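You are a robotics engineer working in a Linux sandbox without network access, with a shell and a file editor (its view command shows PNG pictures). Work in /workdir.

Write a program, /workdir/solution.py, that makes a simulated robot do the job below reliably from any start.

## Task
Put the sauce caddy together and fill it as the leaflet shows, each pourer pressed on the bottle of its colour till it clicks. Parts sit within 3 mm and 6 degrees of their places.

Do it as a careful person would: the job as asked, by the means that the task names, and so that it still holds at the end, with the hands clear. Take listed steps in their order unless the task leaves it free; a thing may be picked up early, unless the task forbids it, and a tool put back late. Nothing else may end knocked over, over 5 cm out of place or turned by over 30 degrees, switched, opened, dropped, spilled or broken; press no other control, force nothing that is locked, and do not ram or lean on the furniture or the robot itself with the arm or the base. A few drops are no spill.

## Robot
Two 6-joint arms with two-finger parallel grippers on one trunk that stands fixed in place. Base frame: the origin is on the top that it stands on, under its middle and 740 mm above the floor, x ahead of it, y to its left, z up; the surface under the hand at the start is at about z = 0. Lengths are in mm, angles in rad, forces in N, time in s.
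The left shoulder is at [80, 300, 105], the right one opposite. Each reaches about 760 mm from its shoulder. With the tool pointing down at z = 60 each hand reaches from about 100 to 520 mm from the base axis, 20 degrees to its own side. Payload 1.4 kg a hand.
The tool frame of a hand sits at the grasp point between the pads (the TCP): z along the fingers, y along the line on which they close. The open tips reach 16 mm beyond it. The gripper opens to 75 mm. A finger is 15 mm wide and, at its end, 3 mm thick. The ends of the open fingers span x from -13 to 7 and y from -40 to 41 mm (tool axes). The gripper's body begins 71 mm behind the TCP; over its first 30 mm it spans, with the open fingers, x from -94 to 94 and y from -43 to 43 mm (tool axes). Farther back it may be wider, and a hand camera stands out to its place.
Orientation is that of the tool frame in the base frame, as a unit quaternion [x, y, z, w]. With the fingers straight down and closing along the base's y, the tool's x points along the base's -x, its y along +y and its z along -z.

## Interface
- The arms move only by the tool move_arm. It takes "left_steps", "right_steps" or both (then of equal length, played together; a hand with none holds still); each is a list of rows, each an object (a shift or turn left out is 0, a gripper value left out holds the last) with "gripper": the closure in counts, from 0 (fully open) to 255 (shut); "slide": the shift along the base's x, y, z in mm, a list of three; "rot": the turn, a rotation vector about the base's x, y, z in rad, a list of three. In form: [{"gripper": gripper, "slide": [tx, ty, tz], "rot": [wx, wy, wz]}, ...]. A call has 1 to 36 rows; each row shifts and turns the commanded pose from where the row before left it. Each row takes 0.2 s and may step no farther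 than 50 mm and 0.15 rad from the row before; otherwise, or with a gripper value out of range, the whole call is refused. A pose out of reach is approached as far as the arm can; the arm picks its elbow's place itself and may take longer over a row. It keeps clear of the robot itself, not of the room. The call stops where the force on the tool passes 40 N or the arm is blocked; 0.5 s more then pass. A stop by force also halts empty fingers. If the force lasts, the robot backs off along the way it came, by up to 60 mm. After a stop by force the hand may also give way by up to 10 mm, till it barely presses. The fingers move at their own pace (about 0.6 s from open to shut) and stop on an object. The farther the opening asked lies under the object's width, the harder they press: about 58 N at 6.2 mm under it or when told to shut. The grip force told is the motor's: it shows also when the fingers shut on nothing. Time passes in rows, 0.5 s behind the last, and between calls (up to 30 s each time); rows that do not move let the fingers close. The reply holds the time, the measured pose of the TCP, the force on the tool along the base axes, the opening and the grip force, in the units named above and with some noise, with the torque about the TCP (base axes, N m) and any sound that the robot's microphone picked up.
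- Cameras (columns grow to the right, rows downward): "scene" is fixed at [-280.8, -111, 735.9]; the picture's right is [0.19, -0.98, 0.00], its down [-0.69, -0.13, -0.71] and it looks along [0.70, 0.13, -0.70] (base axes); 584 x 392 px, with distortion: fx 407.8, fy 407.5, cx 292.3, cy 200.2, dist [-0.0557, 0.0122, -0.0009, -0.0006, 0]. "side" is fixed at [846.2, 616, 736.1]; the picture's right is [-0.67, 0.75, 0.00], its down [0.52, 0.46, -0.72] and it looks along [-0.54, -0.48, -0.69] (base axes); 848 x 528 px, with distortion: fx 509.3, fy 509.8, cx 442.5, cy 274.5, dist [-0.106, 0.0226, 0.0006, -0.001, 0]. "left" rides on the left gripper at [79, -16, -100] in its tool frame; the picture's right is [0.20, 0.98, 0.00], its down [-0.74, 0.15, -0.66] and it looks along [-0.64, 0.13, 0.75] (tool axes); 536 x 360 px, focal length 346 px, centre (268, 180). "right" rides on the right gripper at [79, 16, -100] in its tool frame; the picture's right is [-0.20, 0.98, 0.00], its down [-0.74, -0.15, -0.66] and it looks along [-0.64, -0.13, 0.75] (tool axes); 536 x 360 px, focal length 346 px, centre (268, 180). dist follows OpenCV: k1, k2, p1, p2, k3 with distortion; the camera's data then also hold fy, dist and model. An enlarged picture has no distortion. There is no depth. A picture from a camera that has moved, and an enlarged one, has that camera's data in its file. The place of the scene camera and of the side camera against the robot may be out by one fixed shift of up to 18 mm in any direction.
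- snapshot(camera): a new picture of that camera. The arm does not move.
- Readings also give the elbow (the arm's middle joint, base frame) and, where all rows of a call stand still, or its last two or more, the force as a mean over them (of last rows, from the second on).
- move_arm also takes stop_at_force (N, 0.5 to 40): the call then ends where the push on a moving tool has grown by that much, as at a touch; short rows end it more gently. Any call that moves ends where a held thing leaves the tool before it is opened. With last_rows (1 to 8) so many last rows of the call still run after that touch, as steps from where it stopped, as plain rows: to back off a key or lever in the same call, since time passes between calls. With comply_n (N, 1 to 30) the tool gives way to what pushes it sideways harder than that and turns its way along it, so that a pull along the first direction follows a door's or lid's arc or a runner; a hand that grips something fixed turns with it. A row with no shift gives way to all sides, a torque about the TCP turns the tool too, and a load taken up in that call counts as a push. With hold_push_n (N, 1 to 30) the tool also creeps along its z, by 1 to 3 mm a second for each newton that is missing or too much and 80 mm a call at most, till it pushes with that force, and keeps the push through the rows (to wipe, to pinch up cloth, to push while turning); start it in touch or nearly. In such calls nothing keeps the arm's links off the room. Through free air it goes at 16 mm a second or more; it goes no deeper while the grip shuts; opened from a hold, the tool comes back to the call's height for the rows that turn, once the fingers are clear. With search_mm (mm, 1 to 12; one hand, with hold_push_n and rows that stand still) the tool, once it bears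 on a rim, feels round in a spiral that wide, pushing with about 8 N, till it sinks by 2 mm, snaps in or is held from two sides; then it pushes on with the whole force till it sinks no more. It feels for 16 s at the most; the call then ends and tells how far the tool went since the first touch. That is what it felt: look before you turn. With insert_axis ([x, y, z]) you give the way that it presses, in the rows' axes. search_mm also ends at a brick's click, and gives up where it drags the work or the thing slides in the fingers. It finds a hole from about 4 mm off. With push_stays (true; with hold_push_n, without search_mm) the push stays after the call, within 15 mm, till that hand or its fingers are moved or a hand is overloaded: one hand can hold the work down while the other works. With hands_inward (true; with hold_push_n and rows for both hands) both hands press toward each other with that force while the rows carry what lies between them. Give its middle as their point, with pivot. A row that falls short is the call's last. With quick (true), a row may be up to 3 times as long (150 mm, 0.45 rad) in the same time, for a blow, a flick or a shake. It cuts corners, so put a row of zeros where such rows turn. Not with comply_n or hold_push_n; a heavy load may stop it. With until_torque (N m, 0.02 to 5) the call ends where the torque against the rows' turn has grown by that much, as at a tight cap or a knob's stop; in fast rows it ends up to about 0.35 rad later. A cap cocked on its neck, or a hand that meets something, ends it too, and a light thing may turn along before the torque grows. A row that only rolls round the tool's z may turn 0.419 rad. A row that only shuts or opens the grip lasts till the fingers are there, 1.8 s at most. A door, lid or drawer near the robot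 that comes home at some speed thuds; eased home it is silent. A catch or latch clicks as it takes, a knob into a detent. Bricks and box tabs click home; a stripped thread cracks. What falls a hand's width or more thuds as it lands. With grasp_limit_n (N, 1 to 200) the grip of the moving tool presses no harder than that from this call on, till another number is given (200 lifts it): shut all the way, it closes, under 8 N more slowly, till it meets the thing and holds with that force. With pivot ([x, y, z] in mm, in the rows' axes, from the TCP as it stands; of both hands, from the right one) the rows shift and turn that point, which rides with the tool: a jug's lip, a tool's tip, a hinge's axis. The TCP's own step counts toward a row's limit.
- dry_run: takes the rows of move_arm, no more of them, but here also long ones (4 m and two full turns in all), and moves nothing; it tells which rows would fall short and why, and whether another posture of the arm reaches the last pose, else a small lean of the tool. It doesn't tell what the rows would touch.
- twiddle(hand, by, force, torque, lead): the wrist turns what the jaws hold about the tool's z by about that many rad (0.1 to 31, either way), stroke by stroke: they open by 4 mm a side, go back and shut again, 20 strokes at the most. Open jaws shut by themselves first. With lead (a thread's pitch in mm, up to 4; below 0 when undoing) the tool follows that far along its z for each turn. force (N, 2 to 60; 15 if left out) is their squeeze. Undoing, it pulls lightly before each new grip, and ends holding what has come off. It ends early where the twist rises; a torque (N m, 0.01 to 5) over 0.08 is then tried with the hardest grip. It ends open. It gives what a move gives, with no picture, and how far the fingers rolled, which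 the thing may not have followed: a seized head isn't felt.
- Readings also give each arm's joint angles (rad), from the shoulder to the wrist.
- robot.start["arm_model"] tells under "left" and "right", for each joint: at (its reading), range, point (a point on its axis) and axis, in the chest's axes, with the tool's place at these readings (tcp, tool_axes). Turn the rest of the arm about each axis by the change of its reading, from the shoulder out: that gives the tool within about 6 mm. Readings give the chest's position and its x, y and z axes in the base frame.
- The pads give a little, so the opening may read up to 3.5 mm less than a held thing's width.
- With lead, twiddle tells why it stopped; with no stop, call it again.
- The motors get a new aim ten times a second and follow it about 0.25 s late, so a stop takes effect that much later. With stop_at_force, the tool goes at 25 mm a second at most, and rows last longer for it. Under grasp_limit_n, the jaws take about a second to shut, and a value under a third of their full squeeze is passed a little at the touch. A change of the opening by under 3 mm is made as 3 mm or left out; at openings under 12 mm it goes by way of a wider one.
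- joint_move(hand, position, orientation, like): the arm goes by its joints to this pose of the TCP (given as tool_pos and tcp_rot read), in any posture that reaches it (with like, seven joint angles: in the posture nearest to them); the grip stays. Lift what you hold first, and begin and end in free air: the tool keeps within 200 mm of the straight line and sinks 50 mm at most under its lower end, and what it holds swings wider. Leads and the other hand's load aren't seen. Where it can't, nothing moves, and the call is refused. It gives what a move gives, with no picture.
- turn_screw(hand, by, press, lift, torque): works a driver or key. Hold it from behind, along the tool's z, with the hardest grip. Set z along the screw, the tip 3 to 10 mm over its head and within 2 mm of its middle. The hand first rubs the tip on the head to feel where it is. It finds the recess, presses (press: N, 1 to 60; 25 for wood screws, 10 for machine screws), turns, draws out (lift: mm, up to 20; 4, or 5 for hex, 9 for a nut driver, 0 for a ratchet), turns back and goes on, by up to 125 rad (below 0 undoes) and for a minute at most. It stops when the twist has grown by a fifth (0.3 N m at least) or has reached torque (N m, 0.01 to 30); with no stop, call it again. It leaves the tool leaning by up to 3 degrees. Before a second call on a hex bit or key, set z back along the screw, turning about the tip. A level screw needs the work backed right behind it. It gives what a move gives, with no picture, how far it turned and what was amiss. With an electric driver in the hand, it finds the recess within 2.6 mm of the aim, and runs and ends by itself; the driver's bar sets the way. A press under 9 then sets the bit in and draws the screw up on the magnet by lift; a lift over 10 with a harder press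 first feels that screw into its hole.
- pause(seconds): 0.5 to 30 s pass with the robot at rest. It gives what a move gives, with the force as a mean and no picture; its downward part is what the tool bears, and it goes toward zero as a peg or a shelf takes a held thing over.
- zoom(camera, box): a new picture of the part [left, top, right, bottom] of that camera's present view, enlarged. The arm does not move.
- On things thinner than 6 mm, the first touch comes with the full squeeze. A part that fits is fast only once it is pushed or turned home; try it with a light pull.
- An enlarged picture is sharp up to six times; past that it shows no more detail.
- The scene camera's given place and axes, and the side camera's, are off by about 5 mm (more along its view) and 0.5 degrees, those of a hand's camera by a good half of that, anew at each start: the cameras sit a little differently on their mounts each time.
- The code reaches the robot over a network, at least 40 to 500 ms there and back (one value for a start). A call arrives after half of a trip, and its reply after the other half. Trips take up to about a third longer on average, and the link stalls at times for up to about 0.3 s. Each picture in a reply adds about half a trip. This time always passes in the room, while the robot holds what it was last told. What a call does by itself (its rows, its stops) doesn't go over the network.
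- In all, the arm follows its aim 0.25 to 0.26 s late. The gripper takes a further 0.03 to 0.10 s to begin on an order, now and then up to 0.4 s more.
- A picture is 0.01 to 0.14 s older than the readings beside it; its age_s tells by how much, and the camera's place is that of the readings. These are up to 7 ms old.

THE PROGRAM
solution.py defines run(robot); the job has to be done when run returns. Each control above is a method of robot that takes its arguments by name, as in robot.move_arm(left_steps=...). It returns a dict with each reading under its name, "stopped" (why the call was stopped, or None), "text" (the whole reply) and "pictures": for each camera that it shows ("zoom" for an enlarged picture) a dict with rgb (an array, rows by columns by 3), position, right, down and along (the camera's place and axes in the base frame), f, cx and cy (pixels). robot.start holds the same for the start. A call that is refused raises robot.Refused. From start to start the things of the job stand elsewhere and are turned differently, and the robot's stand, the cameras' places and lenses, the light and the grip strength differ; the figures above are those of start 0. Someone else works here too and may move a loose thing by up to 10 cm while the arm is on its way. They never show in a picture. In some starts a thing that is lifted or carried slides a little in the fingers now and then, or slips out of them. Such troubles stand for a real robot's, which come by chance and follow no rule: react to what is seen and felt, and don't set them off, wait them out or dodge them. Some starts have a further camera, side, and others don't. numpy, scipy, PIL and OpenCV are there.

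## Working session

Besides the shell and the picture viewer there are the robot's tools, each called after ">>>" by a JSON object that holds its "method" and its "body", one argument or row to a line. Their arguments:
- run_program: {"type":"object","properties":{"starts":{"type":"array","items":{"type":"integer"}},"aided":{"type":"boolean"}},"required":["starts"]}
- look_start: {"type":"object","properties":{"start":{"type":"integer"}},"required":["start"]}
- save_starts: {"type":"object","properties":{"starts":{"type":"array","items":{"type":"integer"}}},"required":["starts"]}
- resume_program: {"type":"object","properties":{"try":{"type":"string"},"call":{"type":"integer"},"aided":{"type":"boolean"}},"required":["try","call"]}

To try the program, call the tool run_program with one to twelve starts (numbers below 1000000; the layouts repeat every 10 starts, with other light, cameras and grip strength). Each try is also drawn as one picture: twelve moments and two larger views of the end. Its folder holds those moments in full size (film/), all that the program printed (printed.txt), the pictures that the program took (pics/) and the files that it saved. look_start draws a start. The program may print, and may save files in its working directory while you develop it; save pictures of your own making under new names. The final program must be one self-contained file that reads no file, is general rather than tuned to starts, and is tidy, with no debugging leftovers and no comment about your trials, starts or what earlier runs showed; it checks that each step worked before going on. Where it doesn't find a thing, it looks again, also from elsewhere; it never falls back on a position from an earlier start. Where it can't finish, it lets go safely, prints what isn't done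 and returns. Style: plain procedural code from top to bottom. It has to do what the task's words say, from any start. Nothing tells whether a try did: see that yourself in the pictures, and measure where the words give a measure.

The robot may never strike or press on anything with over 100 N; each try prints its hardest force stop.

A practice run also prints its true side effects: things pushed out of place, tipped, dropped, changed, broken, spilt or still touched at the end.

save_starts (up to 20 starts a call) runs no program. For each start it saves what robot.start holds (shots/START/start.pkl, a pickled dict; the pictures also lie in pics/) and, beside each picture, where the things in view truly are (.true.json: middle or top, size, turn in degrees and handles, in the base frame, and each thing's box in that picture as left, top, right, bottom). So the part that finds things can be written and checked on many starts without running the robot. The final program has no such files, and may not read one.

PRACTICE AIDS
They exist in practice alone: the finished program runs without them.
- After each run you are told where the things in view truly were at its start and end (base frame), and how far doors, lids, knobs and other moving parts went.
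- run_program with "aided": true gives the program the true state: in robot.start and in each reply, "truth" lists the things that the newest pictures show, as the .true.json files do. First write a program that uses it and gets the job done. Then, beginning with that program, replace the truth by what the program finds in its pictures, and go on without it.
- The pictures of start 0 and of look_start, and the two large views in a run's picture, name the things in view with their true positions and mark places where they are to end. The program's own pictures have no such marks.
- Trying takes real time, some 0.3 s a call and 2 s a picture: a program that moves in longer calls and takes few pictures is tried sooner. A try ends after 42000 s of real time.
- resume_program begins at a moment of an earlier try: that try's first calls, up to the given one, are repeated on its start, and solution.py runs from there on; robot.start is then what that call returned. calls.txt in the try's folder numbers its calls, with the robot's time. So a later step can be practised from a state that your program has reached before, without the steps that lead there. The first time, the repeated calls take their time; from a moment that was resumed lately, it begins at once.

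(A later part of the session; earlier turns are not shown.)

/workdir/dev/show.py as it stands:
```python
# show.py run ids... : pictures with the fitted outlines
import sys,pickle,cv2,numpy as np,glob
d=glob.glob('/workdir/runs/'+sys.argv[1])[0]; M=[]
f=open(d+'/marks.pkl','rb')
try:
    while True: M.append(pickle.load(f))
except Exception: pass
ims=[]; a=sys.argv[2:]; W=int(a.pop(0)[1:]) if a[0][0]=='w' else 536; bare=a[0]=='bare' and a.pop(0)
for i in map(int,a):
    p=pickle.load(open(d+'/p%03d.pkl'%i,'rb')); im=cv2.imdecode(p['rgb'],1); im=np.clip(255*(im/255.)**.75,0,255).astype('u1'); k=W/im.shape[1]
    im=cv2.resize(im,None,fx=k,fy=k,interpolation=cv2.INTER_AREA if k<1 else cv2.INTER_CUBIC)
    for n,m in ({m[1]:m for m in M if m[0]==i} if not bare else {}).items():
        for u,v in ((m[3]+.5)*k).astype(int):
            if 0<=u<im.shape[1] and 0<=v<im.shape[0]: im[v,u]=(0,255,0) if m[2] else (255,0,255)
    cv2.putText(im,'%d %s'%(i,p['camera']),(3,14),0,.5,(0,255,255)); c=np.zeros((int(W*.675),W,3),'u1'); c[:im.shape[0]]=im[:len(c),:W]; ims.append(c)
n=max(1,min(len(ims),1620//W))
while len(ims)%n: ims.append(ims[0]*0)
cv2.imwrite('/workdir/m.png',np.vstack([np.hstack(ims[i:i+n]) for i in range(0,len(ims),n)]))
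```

View /workdir/m.png

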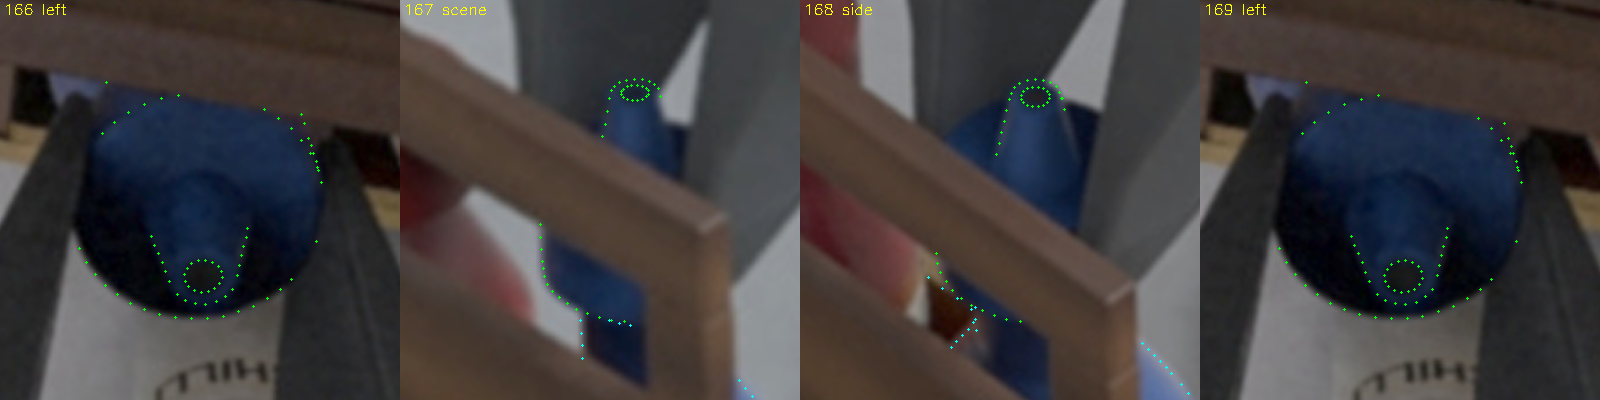

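```bash
cd /workdir && awk '$1>=706 && $1<=790' runs/015_start42/dbg.txt | sed 's/  */ /g' | cut -c1-120 | grep -E "lowered|STOP|bottle" | head -24; awk '$1>=1270 && $1<=1312' runs/015_start42/dbg.txt | sed 's/  */ /g' | cut -c1-120 | grep -vE "travel| obs " | tail -22; cd dev; python3 show.py 015_start42 160 161 162 163 164 165
```

```text
 706 obs 168 side blue bottle OK sup 0.82 d2 0 n 37 step [ 0. -0. 0. -0. -0. -0.] sig [0.5 0.5 0.4]
 706 obs 167 scene blue bottle OK sup 0.82 d2 1 n 31 step [-0.1 -0.1 -0.1 0. -0. -0. ] sig [0.4 0.4 0.3]
 714 obs 171 side blue bottle OK sup 0.82 d2 0 n 37 step [ 0. 0. 0. -0. -0. -0.] sig [0.5 0.5 0.4]
 714 obs 170 scene blue bottle OK sup 0.82 d2 1 n 31 step [-0.1 -0. -0. 0. 0. -0. ] sig [0.4 0.4 0.3]
 719 STOPPED stopped in row 3 (left hand): touch
 719 lowered blue pourer h 11.1 F [-1.4 0.1 -0.3]
 720 obs 174 side blue bottle OK sup 0.82 d2 0 n 39 step [-0. -0. -0. -0. 0. -0.] sig [0.7 0.7 0.4]
 720 obs 173 scene blue bottle OK sup 0.76 d2 1 n 34 step [-0.1 -0. -0.1 -0. -0. -0. ] sig [0.5 0.5 0.3]
 724 obs 177 side blue bottle OK sup 0.82 d2 1 n 36 step [-0. -0. 0. -0. -0. -0.] sig [0.5 0.5 0.4]
 728 obs 180 side blue bottle OK sup 0.82 d2 1 n 37 step [ 0.1 0. 0. -0. -0. -0. ] sig [0.5 0.5 0.4]
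 731 obs 183 side blue bottle OK sup 0.82 d2 0 n 37 step [-0. -0.1 -0. 0. 0. -0. ] sig [0.5 0.5 0.4]
 731 obs 182 scene blue bottle OK sup 0.83 d2 1 n 32 step [-0.1 0. -0. -0. -0. 0. ] sig [0.4 0.4 0.3]
 741 STOPPED stopped in row 3 (left hand): touch
 741 lowered blue pourer h 10.9 F [-0.8 1.2 -0.9]
 742 obs 186 side blue bottle OK sup 0.82 d2 0 n 39 step [ 0.1 0.1 0. -0. 0. 0. ] sig [0.7 0.7 0.4]
 742 obs 185 scene blue bottle OK sup 0.76 d2 1 n 34 step [-0.2 -0. -0.1 -0. -0. -0. ] sig [0.5 0.5 0.3]
 746 obs 189 side blue bottle OK sup 0.80 d2 0 n 36 step [ 0. -0. 0. -0. -0. -0.] sig [0.5 0.5 0.4]
 754 obs 192 side blue bottle OK sup 0.81 d2 1 n 37 step [-0.1 -0.3 -0.1 0. 0. -0. ] sig [0.5 0.5 0.4]
 757 obs 195 side blue bottle OK sup 0.83 d2 1 n 36 step [-0.2 -0.2 -0.1 0. -0. -0. ] sig [0.5 0.5 0.4]
 757 obs 194 scene blue bottle OK sup 0.83 d2 1 n 32 step [-0.1 0.1 0. -0. 0. 0. ] sig [0.4 0.4 0.3]
 766 STOPPED stopped in row 3 (left hand): touch
 766 lowered blue pourer h 11.7 F [-0.8 -1.2 -0.5]
 767 obs 198 side blue bottle OK sup 0.84 d2 2 n 37 step [-0.2 -0.5 -0.1 0. 0. -0. ] sig [0.7 0.7 0.4]
 767 obs 197 scene blue bottle OK sup 0.78 d2 0 n 35 step [-0.1 0.1 0. -0. -0. 0. ] sig [0.5 0.5 0.3]
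1288 press 40 off [ 5.2 -0.2 -5.5 1.7 -11.7 0. ] F [-6. -1.3 31.3]
1289 press 41 off [ 5.4 -0.1 -5.6 1.7 -12.1 -0. ] F [-6.4 -2.2 31.5]
1290 press 42 off [ 5.5 0.2 -5.8 1.8 -12.5 -0.1] F [-6.6 -2.1 32. ]
1291 press 43 off [ 5.3 0.1 -5.9 1.8 -13. 0. ] F [-5.9 -1.3 32.1]
1292 press 44 off [ 5.3 0.3 -5.8 1.9 -13.2 -0. ] F [-5.2 -1.5 31.2]
1294 KEY heard snap
1294 ease 33 off [ 3.6 -0.3 -0.2 1.7 -12.2 -0. ] F [ 0.2 0.2 19.7]
1296 ease 25 off [ -0.7 0.3 -1.7 2.2 -10.3 0.1] F [2.8 0.8 9.4]
1298 ease 21 off [-4.4 0.5 -1.4 1.4 -7.9 -0.1] F [1.1 0.7 5.9]
1300 ease 19 off [-3.8 -0.2 -1.3 1.6 -7. -0. ] F [0.6 1.4 6.8]
1301 ease 16 off [-2.9 -0.2 -1. 1.4 -6.1 -0.1] F [0.4 1.2 5.8]
1303 ease 13 off [-3.1 -0.5 -1.5 1. -5.1 -0. ] F [0.7 2. 3.9]
1304 ease 12 off [-2.5 -0.9 -0.7 1. -4.6 0.1] F [ 2.1 -1.7 3.8]
1305 ease 10 off [-1.6 0.3 -0.5 0.8 -4. 0.3] F [-0.2 1. 2.9]
1305 < press_on None cpu 0.2
1305 seated blue pourer F [-0.2 1. 2.9] [ 1.4 -0.9 -0.5 0.7 4. 0.3]
1309 placed blue pourer [ 0.1 0.1 3.5 -0.6 0.9 0. ]
1309 < set_down None cpu 0.7
1309 truth blue pourer err [-0. 5.2 5.4] tilt 0
1309 truth blue bottle err [ 0.6 5.7 -0.4] tilt 0
1309 plan blue pourer left cost 1.0 tilt 20 [ 0. 0. 19.]
1309 > pick_up blue pourer left
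```

View /workdir/m.png

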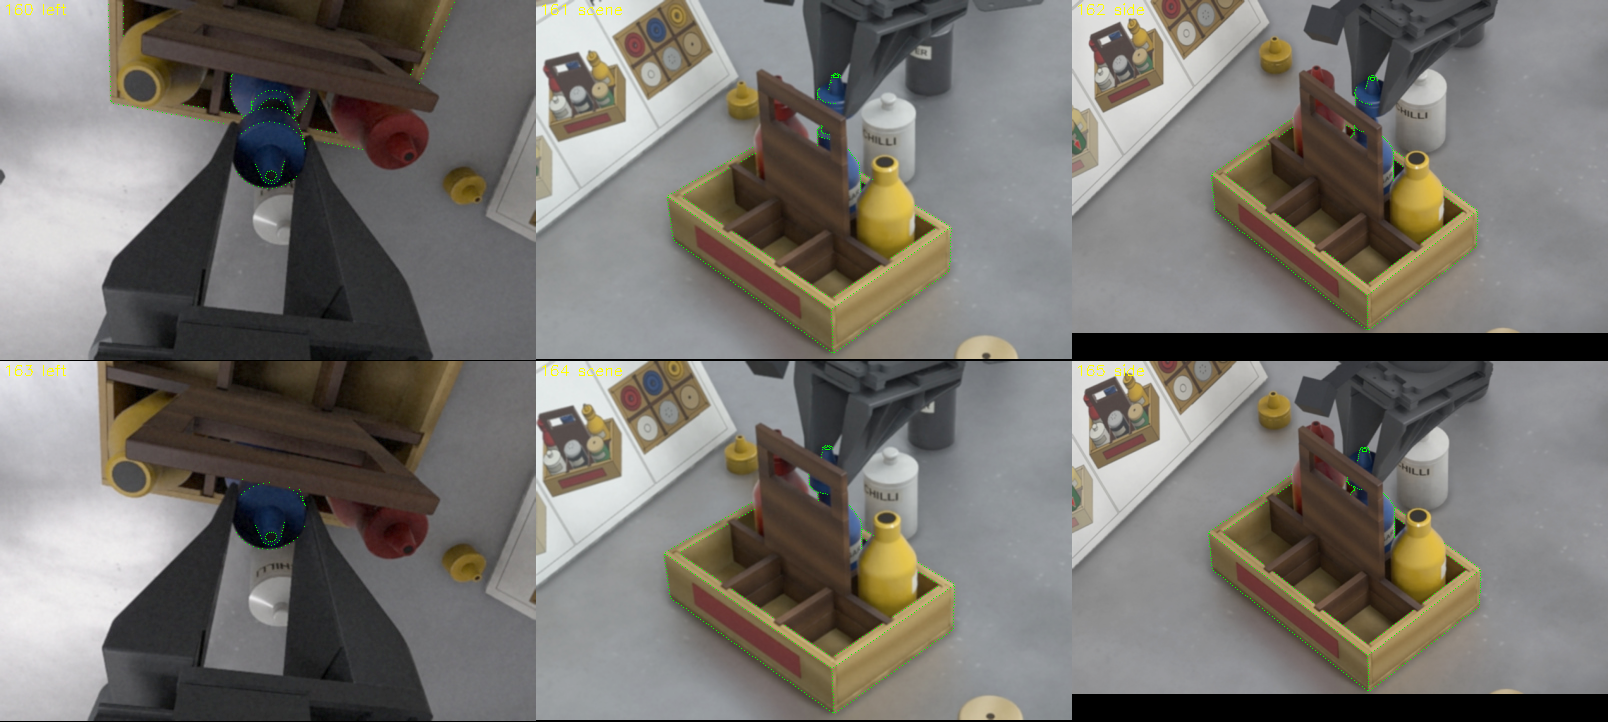

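```bash
cd /workdir && awk '$1>=1148 && $1<=1290' runs/015_start42/dbg.txt | sed 's/  */ /g' | cut -c1-120 | grep -vE "travel| obs " | tail -36 | head -30; for s in 40 43 44 46 51; do echo $s; grep -A1 "heard snap" runs/015_start$s/dbg.txt | grep -E "press|ease" | sed 's/  */ /g'; done
```

```text
1170 STOPPED stopped in row 3 (left hand): touch
1170 lowered blue pourer h 13.1 F [ 0.7 0.7 -0.9]
1195 STOPPED stopped in row 3 (left hand): touch
1195 lowered blue pourer h 13.4 F [-1.8 1.4 -0.5]
1215 STOPPED stopped in row 3 (left hand): touch
1215 lowered blue pourer h 10.9 F [-1.1 1.6 -1.5]
1239 STOPPED stopped in row 3 (left hand): touch
1239 lowered blue pourer h 11.9 F [-0.2 1.6 0.4]
1261 lowered blue pourer h 5.4 F [ 0.1 -0.2 0.9]
1261 < lead_in None cpu 6.6
1261 truth blue pourer err [-6.6 -2.2 2. ] tilt 1
1261 truth blue bottle err [-6. 0.7 -0.6] tilt 2
1261 > set_down blue pourer blue bottle
1261 > press_on blue pourer blue bottle
1263 press 0 off [ 2.3 -0.4 2.5 0. -0.8 -0.1] F [-0.6 -2.6 6. ]
1264 press 2 off [ 1.9 -0.5 2.1 -0.1 -1.2 -0.3] F [-2.1 -1.8 5.5]
1266 press 5 off [ 3.6 -0.8 1.2 -0.2 -1.8 -0.3] F [-2.1 -1.6 10.3]
1267 press 8 off [ 3.6 -0.5 0.5 -0.4 -2.6 -0.2] F [-2.1 -0.9 11.9]
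1268 press 10 off [ 3.8 -0.2 0.2 -0.3 -3.2 -0.2] F [-1.9 -1.2 12.2]
1270 press 12 off [ 3.1 -0.7 -0.4 -0. -3.7 -0.3] F [-3.1 -1.9 15. ]
1271 press 15 off [ 3.1 -1. -0.8 -0.1 -4.3 -0.4] F [-3.9 -2.7 17.6]
1272 press 18 off [ 3.8 -0.7 2.3 -0.5 -5.3 -0.3] F [-4.1 -2.4 20.5]
1274 press 20 off [ 4.5 0.2 -1. 0.3 -6.1 -0.3] F [-5.4 -2.8 22.6]
1275 press 22 off [ 4.1 0.5 -2.2 0.6 -6.4 -0.2] F [-3.6 -2.2 22.6]
1277 press 25 off [ 3.7 0.6 -3. 0.8 -6.6 -0.2] F [-6.9 -1.5 23. ]
1278 press 28 off [ 3.9 0.3 -3.7 0.9 -7.1 -0.3] F [-7.9 -2.3 26.1]
1279 press 30 off [ 4.8 0.1 -4.2 1.3 -8.4 -0.2] F [-7.9 -2.5 28.4]
1281 press 32 off [ 4.9 -0.4 -4.4 1.2 -8.9 -0.2] F [-7.6 -2.7 29.5]
1282 press 35 off [ 5.3 -0.6 -4.6 1.4 -9.4 -0.2] F [-8.1 -2.4 30.2]
1283 press 36 off [ 5.2 -0.3 -4.6 1.3 -10. -0.1] F [-7.5 -2.8 30.7]
40
 528 press 5 off [ 2.2 -0.7 2.2 -0.5 -0.9 -0.2] F [ 0.6 -0.4 16.7]
 614 press 8 off [ 5. -6.2 6.7 -3.9 -2.1 0. ] F [ 0.3 2.6 20.2]
 691 press 5 off [ 4.6 1. 4.8 0. -2.2 0.1] F [-0.9 -0.9 16.2]
43
 711 press 10 off [ 2. -3.1 1.4 -3. -2. -0.3] F [-2.5 1. 19.4]
 782 press 8 off [ 1. 0.2 0.6 -0.2 -1.3 -0.5] F [ 2. 1.2 21.3]
 832 press 12 off [ 4.5 -0.4 1.9 -0.6 -3.2 0.1] F [-1.6 0.4 22.3]
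44
 601 press 5 off [ 4.9 1.8 7. 1.4 -2.7 -0.1] F [-0.4 -1.3 20.4]
 687 press 10 off [ 3.8 0.6 3.2 -0.1 -3.9 -0.1] F [-3.6 1.9 14.7]
 748 press 12 off [ 0.6 -3.5 0.7 -2.1 -1.8 -0.5] F [-1.4 1.4 21.6]
46
 552 press 8 off [-0.9 -0.2 -1.8 -0.3 0.3 0.4] F [-0.1 -0.2 15.2]
 637 press 10 off [ 1.9 -6.8 2.1 -4.2 -1.6 0.2] F [ 0.2 4.1 20.3]
 678 press 15 off [ 2.4 -6.6 0.9 -5. -2.2 -0.7] F [-2.1 2.9 17.2]
51
 924 press 5 off [ 3.2 1.9 3. 1.1 -1.6 0.2] F [-0.5 -1.1 17.6]
1020 press 30 off [ 5.5 -8.1 10.5 -10.2 -7. -1.1] F [ 0.6 -1. 16.1]
1094 press 8 off [ 2.5 3.2 4.7 1.7 -1.8 0.1] F [-0.7 -1. 17.4]
```

```bash
cd /workdir && wc -l src/*.py && cat build.sh && cat ed.py
```

```text
  132 src/a_head.py
  169 src/b_things.py
   77 src/c_arms.py
  152 src/d_belief.py
   67 src/dbg.py
  409 src/e_vision.py
   19 src/extra_models.py
  264 src/f_motion.py
  118 src/g_survey.py
  249 src/h_plan.py
  224 src/i_skills.py
   85 src/z_run.py
 1965 total
#!/bin/bash
# build.sh [dbg] [extra file]
cd /workdir/src
if [ "$1" = dbg ]; then cat [a-z]_*.py $2 dbg.py > ../solution.py; else cat [a-z]_*.py > ../solution.py; fi
cat [a-z]_*.py > ../dev/lib.py
python3 -m py_compile ../solution.py
import os
os.chdir('/workdir/src')
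def sub(f,a,b):
    s=open(f).read(); assert s.count(a)==1,(f,a[:60],s.count(a)); open(f,'w').write(s.replace(a,b))
def func(f,name,new):
    import re
    s=open(f).read(); m=re.search(r'^def '+name+r'\(.*?(?=^\S)',s+'#',re.S|re.M); assert m,name
    open(f,'w').write(s[:m.start()]+(new.rstrip('\n')+'\n\n\n' if new else '')+s[m.end():])
```

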